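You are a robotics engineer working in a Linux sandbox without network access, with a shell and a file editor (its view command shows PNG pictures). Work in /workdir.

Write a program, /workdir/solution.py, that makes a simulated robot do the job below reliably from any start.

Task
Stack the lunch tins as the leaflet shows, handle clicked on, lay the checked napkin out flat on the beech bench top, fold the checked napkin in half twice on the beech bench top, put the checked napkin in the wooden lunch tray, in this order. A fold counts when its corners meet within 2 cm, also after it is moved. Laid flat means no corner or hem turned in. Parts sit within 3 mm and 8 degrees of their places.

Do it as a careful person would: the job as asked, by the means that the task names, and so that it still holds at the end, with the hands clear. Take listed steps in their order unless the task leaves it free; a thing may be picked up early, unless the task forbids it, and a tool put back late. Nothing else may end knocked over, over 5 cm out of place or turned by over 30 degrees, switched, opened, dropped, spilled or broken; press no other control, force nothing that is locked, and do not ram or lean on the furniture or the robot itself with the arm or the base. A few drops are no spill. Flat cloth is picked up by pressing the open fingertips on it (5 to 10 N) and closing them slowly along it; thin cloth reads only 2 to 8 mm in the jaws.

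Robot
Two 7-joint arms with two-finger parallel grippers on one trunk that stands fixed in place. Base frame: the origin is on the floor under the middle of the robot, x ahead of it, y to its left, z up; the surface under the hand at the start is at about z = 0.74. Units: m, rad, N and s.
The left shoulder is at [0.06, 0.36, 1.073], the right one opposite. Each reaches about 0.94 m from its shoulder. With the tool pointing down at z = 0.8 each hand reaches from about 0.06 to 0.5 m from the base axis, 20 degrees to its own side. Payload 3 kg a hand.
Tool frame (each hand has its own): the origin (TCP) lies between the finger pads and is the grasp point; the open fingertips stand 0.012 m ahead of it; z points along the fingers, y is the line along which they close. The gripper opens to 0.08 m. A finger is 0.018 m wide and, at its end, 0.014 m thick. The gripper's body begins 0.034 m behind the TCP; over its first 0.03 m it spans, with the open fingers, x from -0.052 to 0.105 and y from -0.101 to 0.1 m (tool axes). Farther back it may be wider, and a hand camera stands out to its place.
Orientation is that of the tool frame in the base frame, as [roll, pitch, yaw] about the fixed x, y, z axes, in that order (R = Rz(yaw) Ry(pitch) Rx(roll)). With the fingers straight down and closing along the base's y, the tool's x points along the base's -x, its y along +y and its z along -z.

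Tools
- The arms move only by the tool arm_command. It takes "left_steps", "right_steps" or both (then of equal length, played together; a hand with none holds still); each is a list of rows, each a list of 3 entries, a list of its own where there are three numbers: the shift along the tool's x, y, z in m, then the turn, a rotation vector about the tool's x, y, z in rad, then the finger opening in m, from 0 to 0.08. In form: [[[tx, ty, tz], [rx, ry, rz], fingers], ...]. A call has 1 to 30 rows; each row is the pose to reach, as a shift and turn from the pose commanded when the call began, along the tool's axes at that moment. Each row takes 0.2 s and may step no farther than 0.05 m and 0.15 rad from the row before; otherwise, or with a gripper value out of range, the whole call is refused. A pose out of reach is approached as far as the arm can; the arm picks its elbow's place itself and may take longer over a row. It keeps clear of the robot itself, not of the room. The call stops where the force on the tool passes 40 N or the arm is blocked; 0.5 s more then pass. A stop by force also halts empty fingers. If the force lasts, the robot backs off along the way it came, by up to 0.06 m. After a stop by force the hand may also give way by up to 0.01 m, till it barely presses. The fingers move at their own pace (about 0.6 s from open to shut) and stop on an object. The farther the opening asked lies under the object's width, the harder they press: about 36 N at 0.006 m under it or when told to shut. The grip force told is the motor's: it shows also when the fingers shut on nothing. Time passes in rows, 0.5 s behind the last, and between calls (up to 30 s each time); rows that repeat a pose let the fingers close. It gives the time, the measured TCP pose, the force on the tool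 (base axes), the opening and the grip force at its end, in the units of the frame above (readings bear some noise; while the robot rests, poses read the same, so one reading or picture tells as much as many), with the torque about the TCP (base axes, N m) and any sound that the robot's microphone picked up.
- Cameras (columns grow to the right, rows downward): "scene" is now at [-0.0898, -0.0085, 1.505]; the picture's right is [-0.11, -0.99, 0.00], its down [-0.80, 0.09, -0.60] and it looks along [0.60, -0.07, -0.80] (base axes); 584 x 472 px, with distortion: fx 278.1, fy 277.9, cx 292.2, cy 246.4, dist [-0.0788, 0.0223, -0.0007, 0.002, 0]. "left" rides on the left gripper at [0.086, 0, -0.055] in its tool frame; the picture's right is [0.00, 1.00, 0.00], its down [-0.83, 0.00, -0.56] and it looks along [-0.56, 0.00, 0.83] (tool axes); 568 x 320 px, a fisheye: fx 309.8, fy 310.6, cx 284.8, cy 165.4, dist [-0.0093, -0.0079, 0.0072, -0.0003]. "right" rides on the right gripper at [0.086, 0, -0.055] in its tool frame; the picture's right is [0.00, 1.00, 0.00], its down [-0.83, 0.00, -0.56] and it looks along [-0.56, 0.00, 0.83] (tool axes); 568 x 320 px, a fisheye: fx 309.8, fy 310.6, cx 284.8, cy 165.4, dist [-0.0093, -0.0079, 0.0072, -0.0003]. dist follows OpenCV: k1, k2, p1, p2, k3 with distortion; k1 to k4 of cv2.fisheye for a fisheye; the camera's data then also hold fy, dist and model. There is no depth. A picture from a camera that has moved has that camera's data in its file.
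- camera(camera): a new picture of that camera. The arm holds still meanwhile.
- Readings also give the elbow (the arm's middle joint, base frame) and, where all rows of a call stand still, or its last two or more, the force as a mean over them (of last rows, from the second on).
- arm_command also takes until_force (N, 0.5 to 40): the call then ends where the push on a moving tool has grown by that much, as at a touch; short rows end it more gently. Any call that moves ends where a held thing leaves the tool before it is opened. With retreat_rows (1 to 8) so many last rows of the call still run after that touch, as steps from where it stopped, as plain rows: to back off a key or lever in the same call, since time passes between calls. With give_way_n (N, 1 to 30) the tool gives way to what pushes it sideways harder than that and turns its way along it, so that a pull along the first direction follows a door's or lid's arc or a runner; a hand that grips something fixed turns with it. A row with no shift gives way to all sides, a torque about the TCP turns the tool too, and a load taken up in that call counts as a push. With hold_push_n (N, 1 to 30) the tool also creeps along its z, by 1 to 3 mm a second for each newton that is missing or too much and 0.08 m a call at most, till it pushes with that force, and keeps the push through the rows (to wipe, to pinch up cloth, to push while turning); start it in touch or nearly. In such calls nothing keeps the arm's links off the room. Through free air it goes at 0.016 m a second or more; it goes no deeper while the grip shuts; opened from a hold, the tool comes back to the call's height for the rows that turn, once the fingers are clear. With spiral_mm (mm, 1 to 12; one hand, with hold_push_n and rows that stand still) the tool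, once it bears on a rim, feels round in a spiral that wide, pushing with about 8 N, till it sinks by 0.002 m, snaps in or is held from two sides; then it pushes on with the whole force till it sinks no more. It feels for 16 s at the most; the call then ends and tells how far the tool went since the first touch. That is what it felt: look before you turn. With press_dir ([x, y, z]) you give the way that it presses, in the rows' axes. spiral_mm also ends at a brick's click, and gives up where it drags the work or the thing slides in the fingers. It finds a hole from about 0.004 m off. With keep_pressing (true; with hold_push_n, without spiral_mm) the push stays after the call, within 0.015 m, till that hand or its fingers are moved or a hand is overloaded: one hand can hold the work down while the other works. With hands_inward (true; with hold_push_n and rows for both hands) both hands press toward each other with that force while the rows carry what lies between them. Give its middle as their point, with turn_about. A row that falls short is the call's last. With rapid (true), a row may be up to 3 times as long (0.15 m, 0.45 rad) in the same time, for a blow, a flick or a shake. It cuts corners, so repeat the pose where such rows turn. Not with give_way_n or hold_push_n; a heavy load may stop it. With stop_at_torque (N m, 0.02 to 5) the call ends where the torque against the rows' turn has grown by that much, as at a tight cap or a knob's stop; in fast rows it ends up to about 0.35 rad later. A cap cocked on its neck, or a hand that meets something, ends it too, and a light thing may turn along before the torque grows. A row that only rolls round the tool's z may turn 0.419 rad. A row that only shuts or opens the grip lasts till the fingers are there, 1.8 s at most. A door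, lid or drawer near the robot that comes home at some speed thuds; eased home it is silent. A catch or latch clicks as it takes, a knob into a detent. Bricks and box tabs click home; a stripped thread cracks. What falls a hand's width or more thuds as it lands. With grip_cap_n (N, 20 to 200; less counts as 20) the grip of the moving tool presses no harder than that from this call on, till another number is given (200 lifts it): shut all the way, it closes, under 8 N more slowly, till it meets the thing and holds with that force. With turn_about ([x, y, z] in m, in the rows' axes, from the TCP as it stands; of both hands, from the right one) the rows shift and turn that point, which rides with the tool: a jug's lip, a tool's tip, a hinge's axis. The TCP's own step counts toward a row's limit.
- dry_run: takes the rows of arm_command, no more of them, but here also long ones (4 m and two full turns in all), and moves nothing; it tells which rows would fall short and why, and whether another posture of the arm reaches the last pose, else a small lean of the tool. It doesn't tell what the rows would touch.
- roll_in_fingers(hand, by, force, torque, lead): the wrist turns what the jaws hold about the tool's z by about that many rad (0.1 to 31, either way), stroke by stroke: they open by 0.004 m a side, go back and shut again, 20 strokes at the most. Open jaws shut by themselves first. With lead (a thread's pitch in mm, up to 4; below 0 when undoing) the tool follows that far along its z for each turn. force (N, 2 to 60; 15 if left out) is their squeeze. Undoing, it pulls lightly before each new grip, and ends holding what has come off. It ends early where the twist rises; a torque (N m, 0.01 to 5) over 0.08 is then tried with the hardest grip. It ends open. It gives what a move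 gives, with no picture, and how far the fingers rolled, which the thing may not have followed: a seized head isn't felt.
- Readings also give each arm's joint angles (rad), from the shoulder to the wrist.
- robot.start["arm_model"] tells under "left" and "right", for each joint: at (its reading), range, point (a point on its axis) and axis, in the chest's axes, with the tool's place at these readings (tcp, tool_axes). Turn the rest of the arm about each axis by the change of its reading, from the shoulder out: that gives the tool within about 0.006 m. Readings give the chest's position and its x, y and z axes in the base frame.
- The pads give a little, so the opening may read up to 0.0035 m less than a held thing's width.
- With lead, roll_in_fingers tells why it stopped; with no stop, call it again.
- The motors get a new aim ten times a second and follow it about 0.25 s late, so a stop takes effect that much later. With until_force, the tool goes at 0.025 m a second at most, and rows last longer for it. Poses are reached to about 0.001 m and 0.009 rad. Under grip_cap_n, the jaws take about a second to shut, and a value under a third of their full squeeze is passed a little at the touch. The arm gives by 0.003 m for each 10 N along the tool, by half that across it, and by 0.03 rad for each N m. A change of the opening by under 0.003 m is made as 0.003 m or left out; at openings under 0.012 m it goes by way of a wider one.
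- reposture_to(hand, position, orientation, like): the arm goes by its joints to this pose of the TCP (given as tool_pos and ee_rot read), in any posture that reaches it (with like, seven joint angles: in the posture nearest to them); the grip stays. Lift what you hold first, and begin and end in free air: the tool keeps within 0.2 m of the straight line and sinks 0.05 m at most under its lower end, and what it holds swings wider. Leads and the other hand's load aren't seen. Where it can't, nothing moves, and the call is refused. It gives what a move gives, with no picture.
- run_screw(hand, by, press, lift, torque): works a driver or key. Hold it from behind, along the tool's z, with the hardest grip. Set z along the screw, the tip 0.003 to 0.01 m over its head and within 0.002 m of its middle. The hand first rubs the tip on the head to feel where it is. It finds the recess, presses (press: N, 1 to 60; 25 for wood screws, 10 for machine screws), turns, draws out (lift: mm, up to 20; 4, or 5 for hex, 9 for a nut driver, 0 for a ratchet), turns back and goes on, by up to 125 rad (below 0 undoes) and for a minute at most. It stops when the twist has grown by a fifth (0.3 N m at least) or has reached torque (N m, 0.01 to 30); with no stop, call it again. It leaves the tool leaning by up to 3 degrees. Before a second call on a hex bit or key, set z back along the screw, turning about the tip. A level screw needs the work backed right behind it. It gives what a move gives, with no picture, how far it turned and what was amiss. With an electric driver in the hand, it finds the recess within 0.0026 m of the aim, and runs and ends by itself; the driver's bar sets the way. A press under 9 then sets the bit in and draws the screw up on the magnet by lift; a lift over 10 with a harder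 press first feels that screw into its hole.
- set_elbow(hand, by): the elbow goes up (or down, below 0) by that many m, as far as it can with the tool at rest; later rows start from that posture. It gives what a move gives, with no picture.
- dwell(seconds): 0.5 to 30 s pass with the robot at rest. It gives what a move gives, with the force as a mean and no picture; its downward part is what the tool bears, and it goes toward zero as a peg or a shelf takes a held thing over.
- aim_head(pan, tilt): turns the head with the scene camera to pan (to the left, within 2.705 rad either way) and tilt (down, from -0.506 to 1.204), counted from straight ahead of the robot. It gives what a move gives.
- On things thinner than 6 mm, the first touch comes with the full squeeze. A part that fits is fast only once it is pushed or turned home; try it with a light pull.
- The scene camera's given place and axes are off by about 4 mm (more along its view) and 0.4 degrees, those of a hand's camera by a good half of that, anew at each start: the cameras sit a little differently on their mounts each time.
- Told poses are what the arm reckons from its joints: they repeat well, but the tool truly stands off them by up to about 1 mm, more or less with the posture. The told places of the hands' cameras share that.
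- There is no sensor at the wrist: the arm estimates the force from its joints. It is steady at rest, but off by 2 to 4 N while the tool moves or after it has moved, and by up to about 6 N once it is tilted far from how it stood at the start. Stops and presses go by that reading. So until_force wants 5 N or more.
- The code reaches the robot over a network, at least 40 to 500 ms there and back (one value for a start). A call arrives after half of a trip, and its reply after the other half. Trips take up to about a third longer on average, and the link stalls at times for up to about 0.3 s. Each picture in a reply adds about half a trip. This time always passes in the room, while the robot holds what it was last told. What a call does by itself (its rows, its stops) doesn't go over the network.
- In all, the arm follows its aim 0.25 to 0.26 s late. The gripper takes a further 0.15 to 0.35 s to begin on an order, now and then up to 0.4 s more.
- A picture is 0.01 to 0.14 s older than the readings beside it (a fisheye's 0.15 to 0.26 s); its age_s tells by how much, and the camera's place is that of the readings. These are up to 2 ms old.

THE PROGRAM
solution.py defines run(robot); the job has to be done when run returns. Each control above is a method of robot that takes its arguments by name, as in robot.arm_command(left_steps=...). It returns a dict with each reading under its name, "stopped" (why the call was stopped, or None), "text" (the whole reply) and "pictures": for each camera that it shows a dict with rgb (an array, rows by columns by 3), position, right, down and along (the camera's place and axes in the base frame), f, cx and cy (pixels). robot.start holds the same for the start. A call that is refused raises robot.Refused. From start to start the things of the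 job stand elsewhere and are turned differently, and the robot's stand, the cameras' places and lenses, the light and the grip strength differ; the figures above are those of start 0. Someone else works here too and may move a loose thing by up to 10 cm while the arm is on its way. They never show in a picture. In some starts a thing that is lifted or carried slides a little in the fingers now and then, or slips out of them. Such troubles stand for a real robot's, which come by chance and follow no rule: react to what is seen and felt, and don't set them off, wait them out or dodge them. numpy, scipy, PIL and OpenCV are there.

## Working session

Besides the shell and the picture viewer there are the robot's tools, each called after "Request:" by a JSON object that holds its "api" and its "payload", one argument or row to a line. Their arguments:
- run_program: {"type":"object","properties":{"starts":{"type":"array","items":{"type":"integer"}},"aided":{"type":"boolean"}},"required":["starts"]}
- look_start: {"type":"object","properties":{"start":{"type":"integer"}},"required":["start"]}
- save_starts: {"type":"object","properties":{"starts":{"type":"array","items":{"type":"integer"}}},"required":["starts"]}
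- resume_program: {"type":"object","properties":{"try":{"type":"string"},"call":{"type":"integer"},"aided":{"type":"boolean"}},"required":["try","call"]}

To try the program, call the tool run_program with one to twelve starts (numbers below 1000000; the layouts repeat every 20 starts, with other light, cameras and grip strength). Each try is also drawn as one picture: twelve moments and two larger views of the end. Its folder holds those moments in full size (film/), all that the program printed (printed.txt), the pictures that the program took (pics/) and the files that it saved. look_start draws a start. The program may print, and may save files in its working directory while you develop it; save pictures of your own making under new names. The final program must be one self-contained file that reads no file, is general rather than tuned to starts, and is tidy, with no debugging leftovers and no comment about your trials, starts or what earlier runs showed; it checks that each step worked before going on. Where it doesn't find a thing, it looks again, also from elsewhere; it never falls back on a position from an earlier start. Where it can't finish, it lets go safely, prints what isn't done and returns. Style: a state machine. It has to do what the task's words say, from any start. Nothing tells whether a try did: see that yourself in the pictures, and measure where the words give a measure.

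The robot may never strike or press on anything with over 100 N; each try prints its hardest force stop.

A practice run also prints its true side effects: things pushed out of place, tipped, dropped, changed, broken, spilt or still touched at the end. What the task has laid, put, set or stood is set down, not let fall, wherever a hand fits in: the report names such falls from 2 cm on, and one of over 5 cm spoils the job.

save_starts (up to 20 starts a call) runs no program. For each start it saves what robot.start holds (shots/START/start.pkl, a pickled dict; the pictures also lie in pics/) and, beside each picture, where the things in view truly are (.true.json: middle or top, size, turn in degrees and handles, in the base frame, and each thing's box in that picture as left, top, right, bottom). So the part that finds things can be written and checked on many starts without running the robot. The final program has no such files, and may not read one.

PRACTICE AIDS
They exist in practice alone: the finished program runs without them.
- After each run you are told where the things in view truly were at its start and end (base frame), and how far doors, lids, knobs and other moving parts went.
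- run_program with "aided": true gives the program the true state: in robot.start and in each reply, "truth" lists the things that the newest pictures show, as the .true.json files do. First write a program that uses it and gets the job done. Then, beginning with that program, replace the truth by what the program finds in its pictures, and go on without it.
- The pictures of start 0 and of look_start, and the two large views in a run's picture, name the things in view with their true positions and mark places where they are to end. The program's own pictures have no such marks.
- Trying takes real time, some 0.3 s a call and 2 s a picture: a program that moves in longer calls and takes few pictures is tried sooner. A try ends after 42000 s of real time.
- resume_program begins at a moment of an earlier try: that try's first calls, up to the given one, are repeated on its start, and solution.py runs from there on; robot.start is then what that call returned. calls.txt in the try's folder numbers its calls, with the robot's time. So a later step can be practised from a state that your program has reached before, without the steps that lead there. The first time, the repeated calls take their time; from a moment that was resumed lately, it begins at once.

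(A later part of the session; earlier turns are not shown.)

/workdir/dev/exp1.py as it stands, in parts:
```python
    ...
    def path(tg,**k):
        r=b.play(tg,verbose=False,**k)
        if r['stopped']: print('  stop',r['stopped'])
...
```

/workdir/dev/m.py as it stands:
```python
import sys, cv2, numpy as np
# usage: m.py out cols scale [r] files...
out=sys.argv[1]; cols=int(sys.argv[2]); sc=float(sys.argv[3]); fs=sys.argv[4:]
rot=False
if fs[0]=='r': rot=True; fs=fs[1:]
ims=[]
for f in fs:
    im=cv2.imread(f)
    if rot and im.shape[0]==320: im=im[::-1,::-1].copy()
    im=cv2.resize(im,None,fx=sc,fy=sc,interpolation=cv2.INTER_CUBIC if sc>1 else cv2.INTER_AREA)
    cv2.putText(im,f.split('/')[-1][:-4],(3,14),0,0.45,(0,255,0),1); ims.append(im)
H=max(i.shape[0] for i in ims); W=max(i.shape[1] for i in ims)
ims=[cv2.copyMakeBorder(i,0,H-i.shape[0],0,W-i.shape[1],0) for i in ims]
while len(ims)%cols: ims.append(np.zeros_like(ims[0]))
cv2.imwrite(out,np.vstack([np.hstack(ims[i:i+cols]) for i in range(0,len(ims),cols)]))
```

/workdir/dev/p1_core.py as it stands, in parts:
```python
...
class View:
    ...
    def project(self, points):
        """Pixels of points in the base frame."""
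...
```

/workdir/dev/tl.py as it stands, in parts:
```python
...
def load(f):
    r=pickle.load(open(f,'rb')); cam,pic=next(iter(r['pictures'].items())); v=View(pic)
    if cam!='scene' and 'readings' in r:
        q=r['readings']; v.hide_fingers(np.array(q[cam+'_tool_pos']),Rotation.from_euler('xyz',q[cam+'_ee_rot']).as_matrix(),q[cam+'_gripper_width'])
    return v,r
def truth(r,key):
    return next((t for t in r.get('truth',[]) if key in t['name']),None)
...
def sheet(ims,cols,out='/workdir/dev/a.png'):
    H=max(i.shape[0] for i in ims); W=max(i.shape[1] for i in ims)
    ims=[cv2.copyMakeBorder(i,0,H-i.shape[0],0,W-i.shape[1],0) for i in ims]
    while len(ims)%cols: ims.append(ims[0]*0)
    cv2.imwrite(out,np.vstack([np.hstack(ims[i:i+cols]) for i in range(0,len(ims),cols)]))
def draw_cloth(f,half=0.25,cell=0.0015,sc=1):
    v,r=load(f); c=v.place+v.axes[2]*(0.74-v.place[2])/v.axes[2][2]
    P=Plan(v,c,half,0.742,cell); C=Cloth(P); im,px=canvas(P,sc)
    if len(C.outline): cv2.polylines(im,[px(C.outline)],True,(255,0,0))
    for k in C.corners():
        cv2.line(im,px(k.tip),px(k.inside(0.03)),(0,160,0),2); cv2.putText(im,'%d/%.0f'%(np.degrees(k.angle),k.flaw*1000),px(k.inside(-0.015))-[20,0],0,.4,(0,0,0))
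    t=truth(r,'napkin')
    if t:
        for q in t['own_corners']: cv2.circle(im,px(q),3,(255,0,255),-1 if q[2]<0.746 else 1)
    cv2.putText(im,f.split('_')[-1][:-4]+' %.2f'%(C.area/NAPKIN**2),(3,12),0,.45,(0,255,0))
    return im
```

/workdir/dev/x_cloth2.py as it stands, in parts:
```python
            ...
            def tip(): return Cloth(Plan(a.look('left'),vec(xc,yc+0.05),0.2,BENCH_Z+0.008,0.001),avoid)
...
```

```bash
cd /workdir; for s in 0 1 3 9 10; do echo == $s; sed -e 's/np.float64//g; s/^ *//; s/top 0\.//' runs/009_start$s/log.txt | cut -c1-170 | awk '!(/lookover|tip open|apex open/ && NR>0 && seen[$0]++)'; done
```

```text
== 0
V 0 [0.5, -0.18]
[6 t=11.9] unfold open 0.20 825 [[524,-99,0],[477,-206,0],[551,-85,45],[416,56,27]]
first [0.4882, -0.2062] 1.3564 0.028 0.04
pinch dt 6.8 [('right', 0.0003, (0.7536), (8.0), 0.0)] None
lifted [0.0]
[11 t=28.6] unfold open 0.21 814 [[524,-101,0],[462,-205,0],[547,-86,42],[416,57,27]]
first [0.4918, -0.1837] 1.3793 0.032 0.05
pinch dt 6.8 [('right', 0.0051, (0.7553), (7.1), 0.0)] None
lifted [0.0042]
hang w 0.08 0.0042
[16 t=43.8] snap open 0.09 top 1.302 [[466,-8,414],[482,-63,488],[543,16,522],[464,64,319]]
[19 t=50.4] tip open 0.15 912 [[467,-461,19],[484,-533,96],[543,-450,134],[465,-323,16]]
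TROUBLE max() iterable argument is empty
trouble w 0.08 0.0042
[20 t=50.4] snap open 0.15 912 [[467,-461,19],[484,-532,97],[543,-449,134],[465,-323,16]]
== 1
V 1 [0.55, -0.13]
[6 t=13.2] unfold open 0.20 825 [[574,-49,0],[527,-156,0],[601,-35,45],[466,106,27]]
first [0.5253, -0.1543] 1.7238 0.032 0.05
pinch dt 3.2 [('right', 0.0, (0.7548), (8.2), 0.0)] None
lifted [0.0]
[11 t=26.0] unfold open 0.20 813 [[572,-52,0],[506,-152,0],[594,-39,41],[467,107,28]]
first [0.4971, -0.1583] 1.2823 0.036 0.07
pinch dt 3.7 [('right', 0.002, (0.754), (6.8), 0.0)] None
lifted [0.002]
hang w 0.08 0.002
[16 t=38.0] snap open 0.16 top 1.265 [[536,61,206],[537,15,511],[546,46,235],[609,110,97]]
[19 t=44.6] tip open 0.39 880 [[521,-247,0],[537,-458,124],[524,-266,0],[609,-70,13]]
tip [0.6131, -0.0669] 1.6329 0.03 0.06
pinch dt 6.8 [('left', 0.0026, (0.7535), (6.6), 0.0)] None
lifted [0.0022]
taut 0.468 [-1.2, -2.7, 0.5] [-1.4, 2.2, 0.7] 0.0022 0.002 False
diag w 0.0022 0.002
[25 t=60.4] snap open 0.17 top 1.043 [[387,-125,69],[387,-382,284],[388,-128,74],[410,125,302]]
[29 t=68.9] apex open 0.44 782 [[462,-124,0],[647,-364,28],[461,-127,0],[691,116,16]]
apex [0.4626, -0.1248] 1.5486
pinch dt 2.2 [('left', 0.0018, (0.7542), (7.0), 0.0)] None
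lifted [0.0018]
[34 t=79.0] stopped in row 6 (left hand): the force on the tool changed by as much as was asked; the c
taut 0.3038 [0.1, -6.2, -1.6] [-0.9, 3.0, 0.5] 0.0018 0.002 True
edge w 0.0018 0.002
[35 t=79.0] snap open 0.11 top 1.115 [[766,-281,43],[749,-289,355],[752,41,367],[779,64,64]]
down w 0.0018 0.002
[37 t=82.2] snap open 0.87 765 [[708,-316,0],[371,-289,5],[378,39,20],[724,38,0]]
[40 t=87.3] run open 0.93 757 [[708,-316,0],[366,-294,0],[380,49,10],[724,38,0]]
square 0.978 {(-1, 'left'): ([0.379, 0.046], 89), (-1, 'right'): ([0.362, -0.3], 67), (1, 'left'): ([0.721, 0.037], 84), (1, 'right'): ([0.705, -0.316], 90)}
pinch dt 2.7 [('left', 0.0, (0.7535), (7.0), 0.0), ('right', 0.0018, (0.7544), (8.9), 0.0)] None
lifted [0.0, 0.0018]
[46 t=104.1] run open 0.95 755 [[708,-318,0],[371,-303,2],[381,52,7],[732,32,0]]
square 0.980 {(-1, 'left'): ([0.376, 0.052], 89), (-1, 'right'): ([0.368, -0.305], 84), (1, 'left'): ([0.727, 0.032], 86), (1, 'right'): ([0.704, -0.314], 79)}
pinch dt 2.8 [('left', 0.0, (0.7536), (6.2), 0.0), ('right', 0.002, (0.7541), (6.1), 0.0)] None
lifted [0.0, 0.002]
[52 t=120.7] run open 0.93 759 [[710,-319,6],[376,-299,2],[394,57,3],[745,21,0]]
square 0.975 {(-1, 'left'): ([0.387, 0.056], 89), (-1, 'right'): ([0.372, -0.301], 89), (1, 'left'): ([0.74, 0.02], 84), (1, 'right'): ([0.699, -0.315], 82)}
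fold1 1 1 sweep
fold1held w 0.0 0.0
[54 t=125.4] snap open 0.93 759 [[711,-319,6],[376,-299,0],[394,57,3],[745,21,0]]
[57 t=130.7] run open 0.93 759 [[711,-319,6],[376,-298,2],[394,57,3],[745,21,0]]
square 0.937 {(-1, 'left'): ([0.39, 0.056], 92), (-1, 'right'): ([0.362, -0.307], 65)}
== 3
V 2 [0.55, -0.13]
[6 t=13.7] unfold open 0.20 825 [[574,-49,0],[527,-156,0],[601,-35,45],[466,106,27]]
first [0.5274, -0.1572] 1.6363 0.028 0.04
pinch dt 3.3 [('right', 0.0, (0.7562), (3.0), 0.0)] None
lifted [0.0]
[11 t=27.6] unfold open 0.21 817 [[574,-50,0],[527,-155,0],[600,-34,43],[466,106,27]]
first [0.5273, -0.1578] 1.6287 0.032 0.05
pinch dt 3.9 [('right', 0.0, (0.7537), (6.1), 0.0)] None
lifted [0.0]
[16 t=42.4] unfold open 0.21 813 [[574,-51,0],[516,-155,0],[602,-37,48],[466,106,27]]
first [0.517, -0.1596] 1.5122 0.036 0.07
pinch dt 3.1 [('right', 0.0, (0.7553), (1.4), 0.0)] None
lifted [0.0]
TROUBLE first
trouble w 0.0799 0.0
[20 t=51.5] snap open 0.21 813 [[574,-51,0],[516,-155,0],[602,-37,48],[466,106,27]]
== 9
V 5 [0.55, -0.23]
[6 t=13.7] unfold open 0.20 825 [[624,-149,0],[577,-256,0],[651,-135,45],[516,6,27]]
first [0.577, -0.2545] 1.6455 0.032 0.05
pinch dt 6.9 [('right', 0.0019, (0.7534), (7.1), 0.0)] None
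lifted [0.0019]
hang w 0.08 0.0019
[11 t=29.8] snap open 0.11 top 1.282 [[517,-49,265],[537,-79,473],[528,-55,247],[621,-39,143]]
[14 t=36.4] tip open 0.27 891 [[510,-389,3],[539,-544,80],[558,-383,19],[641,-229,0]]
tip [0.6339, -0.195] 1.0379 0.032 0.08
pinch dt 3.3 [('left', 0.0024, (0.755), (5.7), 0.32)] None
lifted [0.0024]
[19 t=49.1] stopped in row 10 (left hand): the force on the tool changed by as much as was asked; the 
taut 0.4619 [0.2, -0.7, -2.4] [-0.3, 0.4, 0.2] 0.0022 0.0 True
diag w 0.0022 0.0
[20 t=49.1] snap open 0.13 top 1.050 [[337,19,6],[482,-25,2],[355,38,56],[408,14,271]]
[24 t=58.0] apex open 0.28 776 [[359,-76,0],[496,-15,0],[405,10,17],[664,1,5]]
apex [0.3574, -0.0652] 2.1653
pinch dt 2.7 [('left', 0.0, (0.7545), (7.4), 0.0)] None
lifted [0.0]
[29 t=67.0] apex open 0.27 776 [[356,-67,0],[496,-13,0],[403,18,14],[662,1,6]]
apex [0.3881, -0.1013] 2.1912
pinch dt 3.5 [('left', 0.0, (0.7546), (7.6), 0.0)] None
[32 t=76.8] stopped in row 2 (left hand): the held thing left the tool; the commanded pose is now the 
lifted [0.0]
[34 t=81.8] apex open 0.27 775 [[361,-73,0],[496,-13,0],[401,11,12],[661,1,6]]
apex [0.3875, -0.105] 2.1368
pinch dt 3.1 [('left', 0.0016, (0.7547), (7.4), 0.0)] None
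lifted [0.0016]
taut 0.3382 [-0.3, 0.4, -1.3] [0.6, 0.1, 0.0] 0.0016 0.0 False
edge w 0.0016 0.0
[40 t=97.5] snap open 0.10 top 1.102 [[725,-65,0],[846,-79,103],[779,-93,329],[743,-30,22]]
down w 0.0016 0.0
[42 t=101.0] snap open 0.30 790 [[634,-99,0],[517,-82,0],[397,-79,0],[654,-38,0]]
[45 t=106.3] run open 0.30 789 [[634,-99,0],[518,-82,0],[399,-81,0],[654,-38,0]]
square 0.313 {(-1, 'right'): ([0.363, -0.062], 74), (1, 'left'): ([0.678, 0.035], 94)}
== 10
V 6 [0.45, -0.13]
[6 t=12.0] unfold open 0.20 825 [[474,-49,0],[427,-156,0],[501,-35,45],[366,106,27]]
first [0.4255, -0.1548] 1.6289 0.028 0.04
pinch dt 6.7 [('right', 0.0014, (0.754), (7.3), 0.0)] None
lifted [0.0007]
hang w 0.0799 0.0007
[11 t=27.0] snap open 0.20 814 [[474,-50,0],[418,-154,0],[498,-37,41],[366,107,27]]
[14 t=34.2] tip open 0.20 814 [[474,-50,0],[418,-154,0],[498,-37,41],[366,107,27]]
tip [0.4179, -0.1532] 1.2889 0.028 0.04
pinch dt 3.0 [('left', 0.0, (0.7538), (5.7), 0.0)] None
[17 t=40.6] stopped in row 2 (left hand): the held thing left the tool; the commanded pose is now the 
lifted [0.0]
[19 t=42.5] tip open 0.20 813 [[473,-51,0],[409,-150,0],[494,-41,41],[367,107,28]]
tip [0.4071, -0.1469] 1.3652 0.03 0.06
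pinch dt 3.7 [('left', 0.0018, (0.7534), (7.4), 0.0)] None
lifted [0.0018]
taut 0.4688 [-0.5, -2.5, -0.7] [0.5, -1.1, -1.4] 0.0022 0.0007 False
diag w 0.0022 0.0007
[25 t=55.5] snap open 0.14 top 1.057 [[249,130,11],[300,98,316],[195,173,15],[362,142,16]]
[29 t=63.7] apex open 0.26 797 [[309,162,14],[570,120,50],[332,147,35],[404,146,3]]
apex [0.3512, 0.0163] 1.7129
pinch dt 2.9 [('left', 0.0018, (0.7557), (4.4), 0.0)] None
lifted [0.0018]
taut 0.336 [0.2, -1.0, -1.0] [1.5, -1.1, -0.5] 0.0018 0.0007 False
edge w 0.0018 0.0007
[35 t=77.8] snap open 0.12 top 1.106 [[692,-6,227],[641,109,28],[669,-21,73],[639,78,186]]
down w 0.0018 0.0007
[37 t=81.0] snap open 0.29 786 [[377,-2,3],[578,99,4],[509,-37,0],[420,81,0]]
[38 t=83.0] stopped in row 5 (right hand): the force on the tool passed its limit at 55 N (the reading
pushrel [(0.7566), (0.7625)]
[41 t=88.2] run open 0.29 782 [[389,6,1],[577,102,6],[509,-37,0],[432,85,0]]
square 0.292 {(-1, 'right'): ([0.278, 0.023], 69), (1, 'right'): ([0.568, -0.009], 97)}
```

```bash
cd /workdir
for s in 11 13 14 8; do echo == $s; sed -e 's/np.float64//g; s/^ *//; s/top 0\.//' runs/009_start$s/log.txt | cut -c1-150 | grep -v '^lifted\|^hang\|^diag\|^edge\|^down'; done
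python3 - <<'E'
import sys; sys.path.insert(0,'dev')
from tl import *
fs=['runs/009_start1/019_tip.pkl','runs/009_start9/014_tip.pkl']+sorted(glob.glob('runs/009_start8/*tip.pkl'))[:2]+sorted(glob.glob('runs/009_start18/*tip.pkl'))[:1]+sorted(glob.glob('runs/009_start11/*tip.pkl'))[:1]+sorted(glob.glob('runs/009_start13/*tip.pkl'))[:1]+sorted(glob.glob('runs/009_start14/*tip.pkl'))[:1]
sheet([draw_cloth(f,half=0.2,cell=0.001) for f in fs],4)
E
```

```text
== 11
V 7 [0.5, -0.18]
[6 t=13.6] unfold open 0.20 825 [[524,-99,0],[477,-206,0],[551,-85,45],[416,56,27]]
first [0.4759, -0.2055] 1.6178 0.032 0.05
pinch dt 3.9 [('right', 0.0016, (0.7537), (8.1), 0.0)] None
[12 t=28.3] snap open 0.13 top 1.280 [[465,-4,265],[484,-21,472],[469,5,246],[584,-22,143]]
[15 t=35.8] tip open 0.26 891 [[450,-341,0],[485,-490,82],[474,-312,2],[587,-199,0]]
tip [0.5884, -0.1727] 1.5159 0.03 0.06
pinch dt 3.8 [('left', 0.0027, (0.7535), (7.8), 0.0)] None
[20 t=48.0] stopped in row 4 (left hand): the force on the tool changed by as much as was asked; the c
taut 0.3994 [-1.6, -4.3, -0.7] [0.2, 3.5, 0.8] 0.0027 0.0016 True
[21 t=48.0] snap open 0.22 top 1.061 [[387,-208,83],[332,-380,246],[297,-122,153],[349,10,294]]
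[25 t=57.4] apex open 0.39 803 [[492,-235,0],[596,-374,0],[453,-118,0],[629,0,0]]
apex [0.4538, -0.1237] 1.6305
pinch dt 6.7 [('left', 0.0023, (0.754), (7.1), 0.0)] None
[30 t=72.4] stopped in row 5 (left hand): the force on the tool changed by as much as was asked; the c
taut 0.3012 [-1.0, -4.2, 0.0] [-2.5, 3.3, -1.9] 0.0023 0.0016 True
[31 t=72.4] snap open 0.15 top 1.134 [[736,-79,241],[706,-317,322],[703,-12,365],[742,-28,175]]
[33 t=75.7] snap open 0.35 780 [[465,-63,0],[326,-306,0],[326,-11,17],[539,-39,7]]
pushrel [(0.7537), (0.7615)]
[37 t=87.3] run open 0.39 779 [[465,-63,0],[326,-307,0],[329,-9,3],[539,-39,7]]
square 0.391 {(-1, 'left'): ([0.326, -0.017], 95), (-1, 'right'): ([0.331, -0.316], 113), (1, 'left'): ([0.581, -0.019], 88), (1, 'right'): ([0.365, -
relay 1
pinch dt 2.9 [('left', 0.0, (0.7541), (5.1), 0.0), ('right', 0.002, (0.7563), (12.7), 0.6)] None
[43 t=105.5] run open 0.41 780 [[467,-71,0],[320,-340,0],[328,-15,4],[538,-37,1]]
square 0.414 {(-1, 'left'): ([0.328, -0.014], 90), (-1, 'right'): ([0.318, -0.335], 111), (1, 'left'): ([0.569, -0.014], 104), (1, 'right'): ([0.366, 
relay -1
[45 t=110.3] stopped in row 5 (right hand): the force on the tool passed its limit at 63 N (the reading
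pinch dt 1.4 [('left', 0.0183, (0.7541), (0.5), 0.0), ('right', 0.0, (0.7572), (0.4), 0.4)] stopped in row 5 (right hand): the force on the tool passe
[49 t=116.4] run open 0.42 770 [[460,-62,0],[323,-354,4],[317,-13,10],[533,-35,3]]
square 0.431 {(-1, 'left'): ([0.317, -0.013], 87), (-1, 'right'): ([0.315, -0.359], 74), (1, 'left'): ([0.568, -0.011], 92), (1, 'right'): ([0.376, -0
pinch dt 2.9 [('left', 0.0, (0.7544), (7.8), 0.0), ('right', 0.002, (0.7554), (6.9), 0.2)] None
[55 t=129.2] run open 0.44 770 [[460,-71,0],[325,-372,6],[318,-25,9],[535,-37,3]]
square 0.443 {(-1, 'left'): ([0.32, -0.028], 91), (-1, 'right'): ([0.32, -0.38], 76), (1, 'left'): ([0.571, -0.012], 84)}
== 13
V 8 [0.5, -0.18]
[6 t=13.1] unfold open 0.20 825 [[524,-99,0],[477,-206,0],[551,-85,45],[416,56,27]]
first [0.4775, -0.2027] 1.6065 0.028 0.04
pinch dt 6.8 [('right', 0.0017, (0.7544), (7.2), 0.0)] None
[11 t=28.9] snap open 0.15 top 1.268 [[489,0,228],[462,-22,476],[443,5,237],[533,82,117]]
[14 t=36.2] tip open 0.36 881 [[502,-311,0],[490,-495,75],[454,-338,7],[514,-124,11]]
tip [0.5156, -0.121] 1.6054 0.032 0.08
pinch dt 3.2 [('left', 0.0019, (0.7536), (7.3), 0.0)] None
taut 0.4668 [0.9, -4.3, 0.9] [-0.5, 4.1, -1.3] 0.0019 0.0017 False
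[20 t=47.5] snap open 0.18 top 1.042 [[344,-187,88],[320,-409,233],[316,-190,99],[350,65,298]]
[24 t=57.0] apex open 0.42 789 [[492,-197,10],[567,-404,0],[404,-198,0],[617,36,9]]
apex [0.4056, -0.1966] 1.5604
pinch dt 3.0 [('left', 0.0019, (0.7535), (6.5), 0.0)] None
[29 t=69.4] stopped in row 7 (right hand): the force on the tool changed by as much as was asked; the 
taut 0.3198 [2.2, -3.4, -0.4] [1.1, 4.5, -1.2] 0.0019 0.0024 True
[30 t=69.4] snap open 0.11 top 1.110 [[725,-334,68],[707,-324,300],[702,-2,364],[751,-26,59]]
[31 t=72.6] stopped in row 12 (right hand): the held thing left the tool; the commanded pose is now th
TROUBLE stopped in row 12 (right hand): the held thing left the tool; the commanded pose is now the measured one
trouble w 0.0019 0.0
[32 t=72.6] snap open 0.85 770 [[630,-377,0],[363,-302,0],[329,-3,17],[672,-33,12]]
== 14
V 9 [0.55, -0.13]
[6 t=14.0] unfold open 0.20 825 [[574,-49,0],[527,-156,0],[601,-35,45],[466,106,27]]
first [0.5297, -0.153] 1.7263 0.032 0.05
pinch dt 7.2 [('right', 0.0014, (0.7544), (6.6), 0.0)] None
[11 t=31.4] snap open 0.21 813 [[574,-51,0],[508,-154,0],[597,-36,39],[467,107,27]]
[14 t=39.5] tip open 0.21 813 [[574,-51,0],[508,-154,0],[597,-36,39],[467,107,27]]
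tip [0.5099, -0.1527] 1.3703 0.028 0.04
pinch dt 3.1 [('left', 0.0, (0.7573), (1.8), 0.0)] None
[19 t=49.9] tip open 0.21 813 [[574,-51,0],[498,-153,0],[597,-37,39],[466,107,27]]
tip [0.5008, -0.1508] 1.4195 0.03 0.06
pinch dt 4.0 [('left', 0.0, (0.7544), (6.6), 0.0)] None
[24 t=61.4] tip open 0.20 811 [[571,-52,0],[480,-145,0],[593,-41,39],[467,107,28]]
tip [0.565, -0.1098] 2.3614 0.032 0.08
pinch dt 5.4 [('left', 0.0056, (0.757), (5.6), 0.0)] None
taut 0.4716 [1.0, -0.6, -0.6] [-0.5, 1.2, -0.1] 0.0053 0.0 False
[30 t=78.5] snap open 0.08 top 1.070 [[392,126,245],[367,116,241],[408,104,257],[485,214,125]]
[34 t=93.2] apex open 0.17 807 [[635,96,13],[602,95,5],[684,29,0],[578,221,12]]
TROUBLE min() iterable argument is empty
trouble w 0.0801 0.0
[35 t=93.2] snap open 0.17 807 [[635,96,13],[602,95,5],[684,29,0],[578,221,12]]
== 8
V 4 [0.55, -0.23]
[6 t=15.3] unfold open 0.20 825 [[624,-149,0],[577,-256,0],[651,-135,45],[516,6,27]]
first [0.5777, -0.2573] 1.6235 0.028 0.04
pinch dt 3.7 [('right', 0.0, (0.7533), (7.4), 0.0)] None
[11 t=29.8] unfold open 0.20 815 [[625,-149,0],[580,-257,0],[651,-134,44],[516,7,26]]
first [0.5799, -0.2622] 1.1711 0.032 0.05
pinch dt 3.1 [('right', 0.0, (0.7551), (1.0), 0.0)] None
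[16 t=44.2] unfold open 0.20 814 [[625,-149,0],[580,-257,0],[651,-134,44],[516,7,27]]
first [0.5801, -0.262] 1.164 0.036 0.07
[18 t=52.9] stopped in row 7 (right hand): the held thing left the tool; the commanded pose is now the
pinch dt 3.7 [('right', 0.0022, (0.7523), (2.4), 0.0)] stopped in row 7 (right hand): the held thing left the tool; the commanded pose is now the meas
[21 t=57.9] snap open 0.15 top 1.289 [[529,-102,243],[562,-97,512],[565,-83,258],[528,-16,111]]
[24 t=65.5] tip open 0.39 898 [[565,-430,0],[561,-567,122],[557,-396,0],[527,-168,12]]
tip [0.5244, -0.1634] 1.6295 0.03 0.06
pinch dt 3.4 [('left', 0.0, (0.7544), (2.5), 0.0)] None
[29 t=75.4] tip open 0.39 898 [[565,-430,0],[561,-567,122],[557,-396,0],[527,-166,8]]
tip [0.5248, -0.1611] 1.5946 0.032 0.08
pinch dt 3.2 [('left', 0.0, (0.7572), (2.0), 0.0)] None
[34 t=84.9] tip open 0.39 898 [[565,-430,0],[562,-567,122],[557,-396,0],[527,-166,8]]
tip [0.5319, -0.1649] 1.7486 0.028 0.04
pinch dt 2.8 [('left', 0.0, (0.7536), (3.1), 0.0)] None
TROUBLE tip
trouble w 0.0 0.0022
[38 t=92.1] snap open 0.39 898 [[565,-430,0],[562,-567,122],[557,-396,0],[527,-166,7]]
```

View /workdir/dev/a.png

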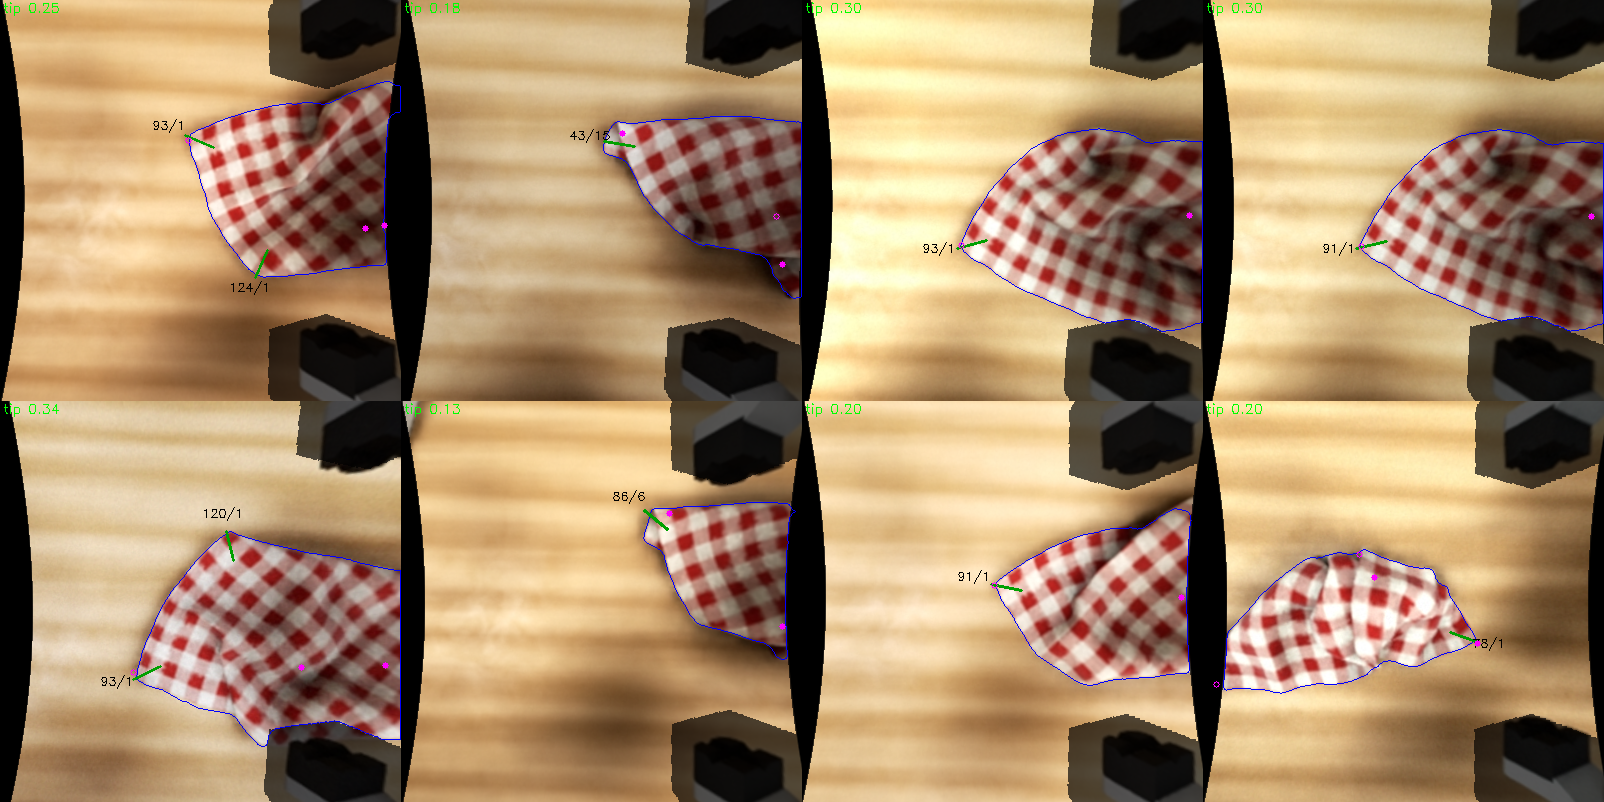

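```bash
cd /workdir; python3 dev/m.py dev/a.png 3 1.0 r runs/007_start7/{09pinched,13pinched,17pinched,20pinched}.png runs/007_start14/17pinched.png runs/007_start13/01pinched.png
```

```text
(no output)
```

View /workdir/dev/a.png

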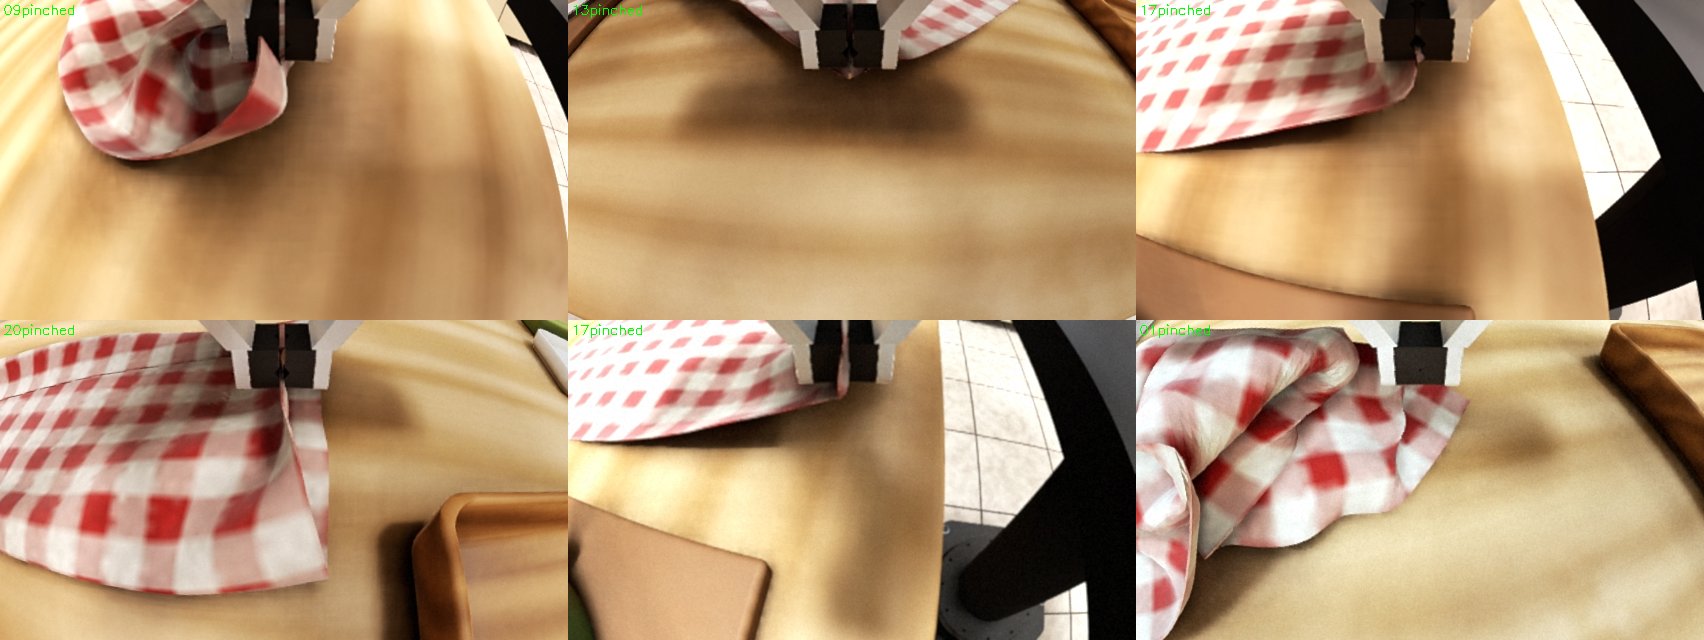

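```bash
cd /workdir; python3 - <<'E'
import sys; sys.path.insert(0,'dev')
from tl import *
ims=[]
for f,box in [('runs/009_start11/012_snap.pkl',1),('runs/009_start11/021_snap.pkl',1),('runs/009_start11/031_snap.pkl',1),('runs/009_start13/030_snap.pkl',1),('runs/009_start1/035_snap.pkl',1)]:
    v,r=load(f); t=truth(r,'napkin'); b=t['box']; cx,cy=(b[0]+b[2])//2,(b[1]+b[3])//2
    im=v.rgb[max(cy-100,0):cy+100,cx-100:cx+100,::-1]; ims.append(cv2.resize(im,(334,334),interpolation=cv2.INTER_CUBIC))
ims+=[draw_cloth(f) for f in ['runs/009_start11/025_apex.pkl','runs/009_start11/037_run.pkl','runs/009_start13/024_apex.pkl','runs/009_start1/029_apex.pkl','runs/009_start1/040_run.pkl']]
sheet(ims,5)
E
```

```text
Traceback (most recent call last):
  File "<stdin>", line 5, in <module>
KeyError: 'box'
```

View /workdir/dev/a.png

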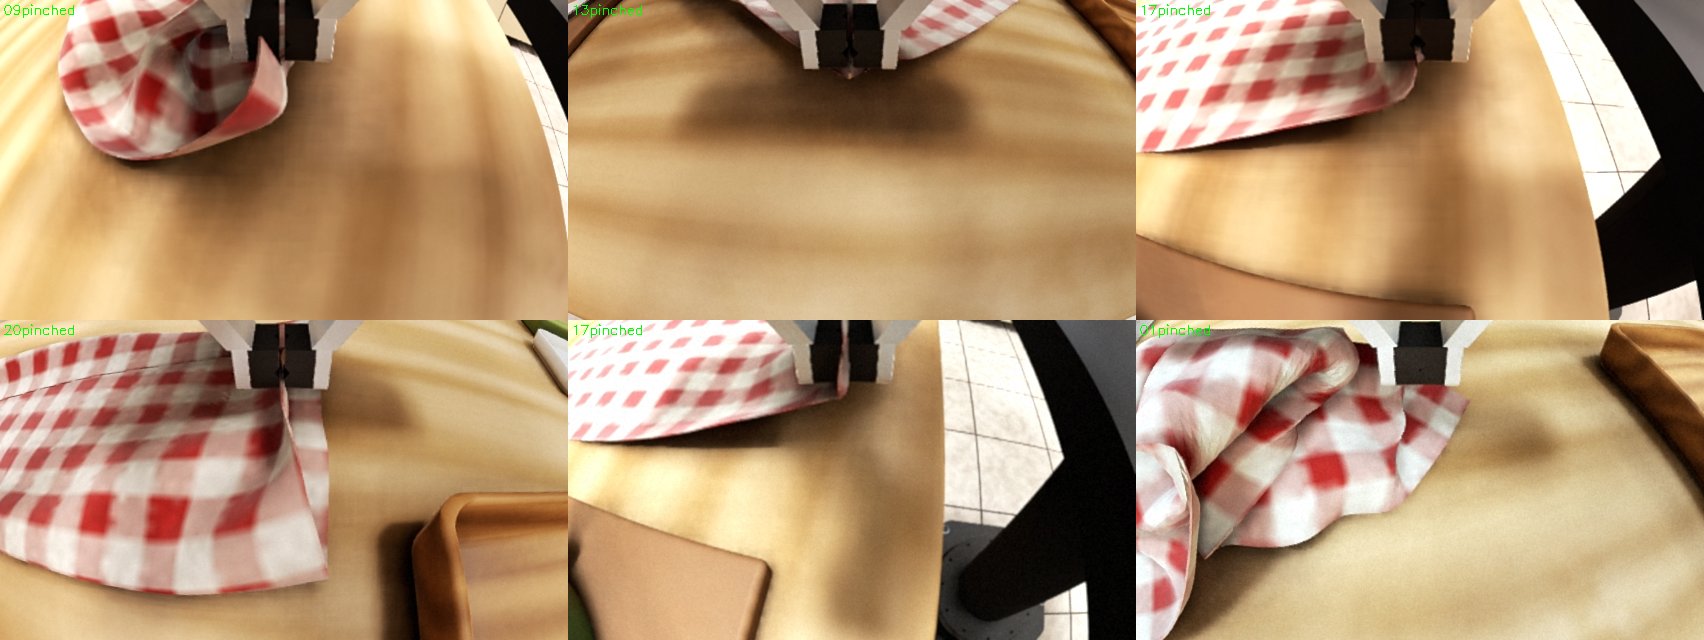

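```bash
cd /workdir; cat >> dev/tl.py <<'E'
def crop(f,key='napkin',half=90,size=334):
    v,r=load(f); t=truth(r,key); cx,cy=np.int32(v.project(t['centre'])) if t else (292,200)
    im=cv2.copyMakeBorder(v.rgb[...,::-1],half,half,half,half,0)[cy:cy+2*half,cx:cx+2*half]
    im=cv2.resize(im,(size,size),interpolation=cv2.INTER_CUBIC); cv2.putText(im,f.split('start')[-1][:-4],(3,12),0,.45,(0,255,0)); return im
E
sed -i "s/cv2.putText(im,f.split('_')\[-1\]\[:-4\]+/cv2.putText(im,f.split('start')[-1][:-4]+/" dev/tl.py
python3 - <<'E' && echo ok
import sys; sys.path.insert(0,'dev')
from tl import *
ims=[crop(f) for f in ['runs/009_start11/012_snap.pkl','runs/009_start11/021_snap.pkl','runs/009_start11/031_snap.pkl','runs/009_start13/030_snap.pkl','runs/009_start1/035_snap.pkl']]
ims+=[draw_cloth(f) for f in ['runs/009_start11/025_apex.pkl','runs/009_start11/037_run.pkl','runs/009_start13/024_apex.pkl','runs/009_start1/029_apex.pkl','runs/009_start1/040_run.pkl']]
sheet(ims,5,'dev/b.png')
E
```

```text
ok
```

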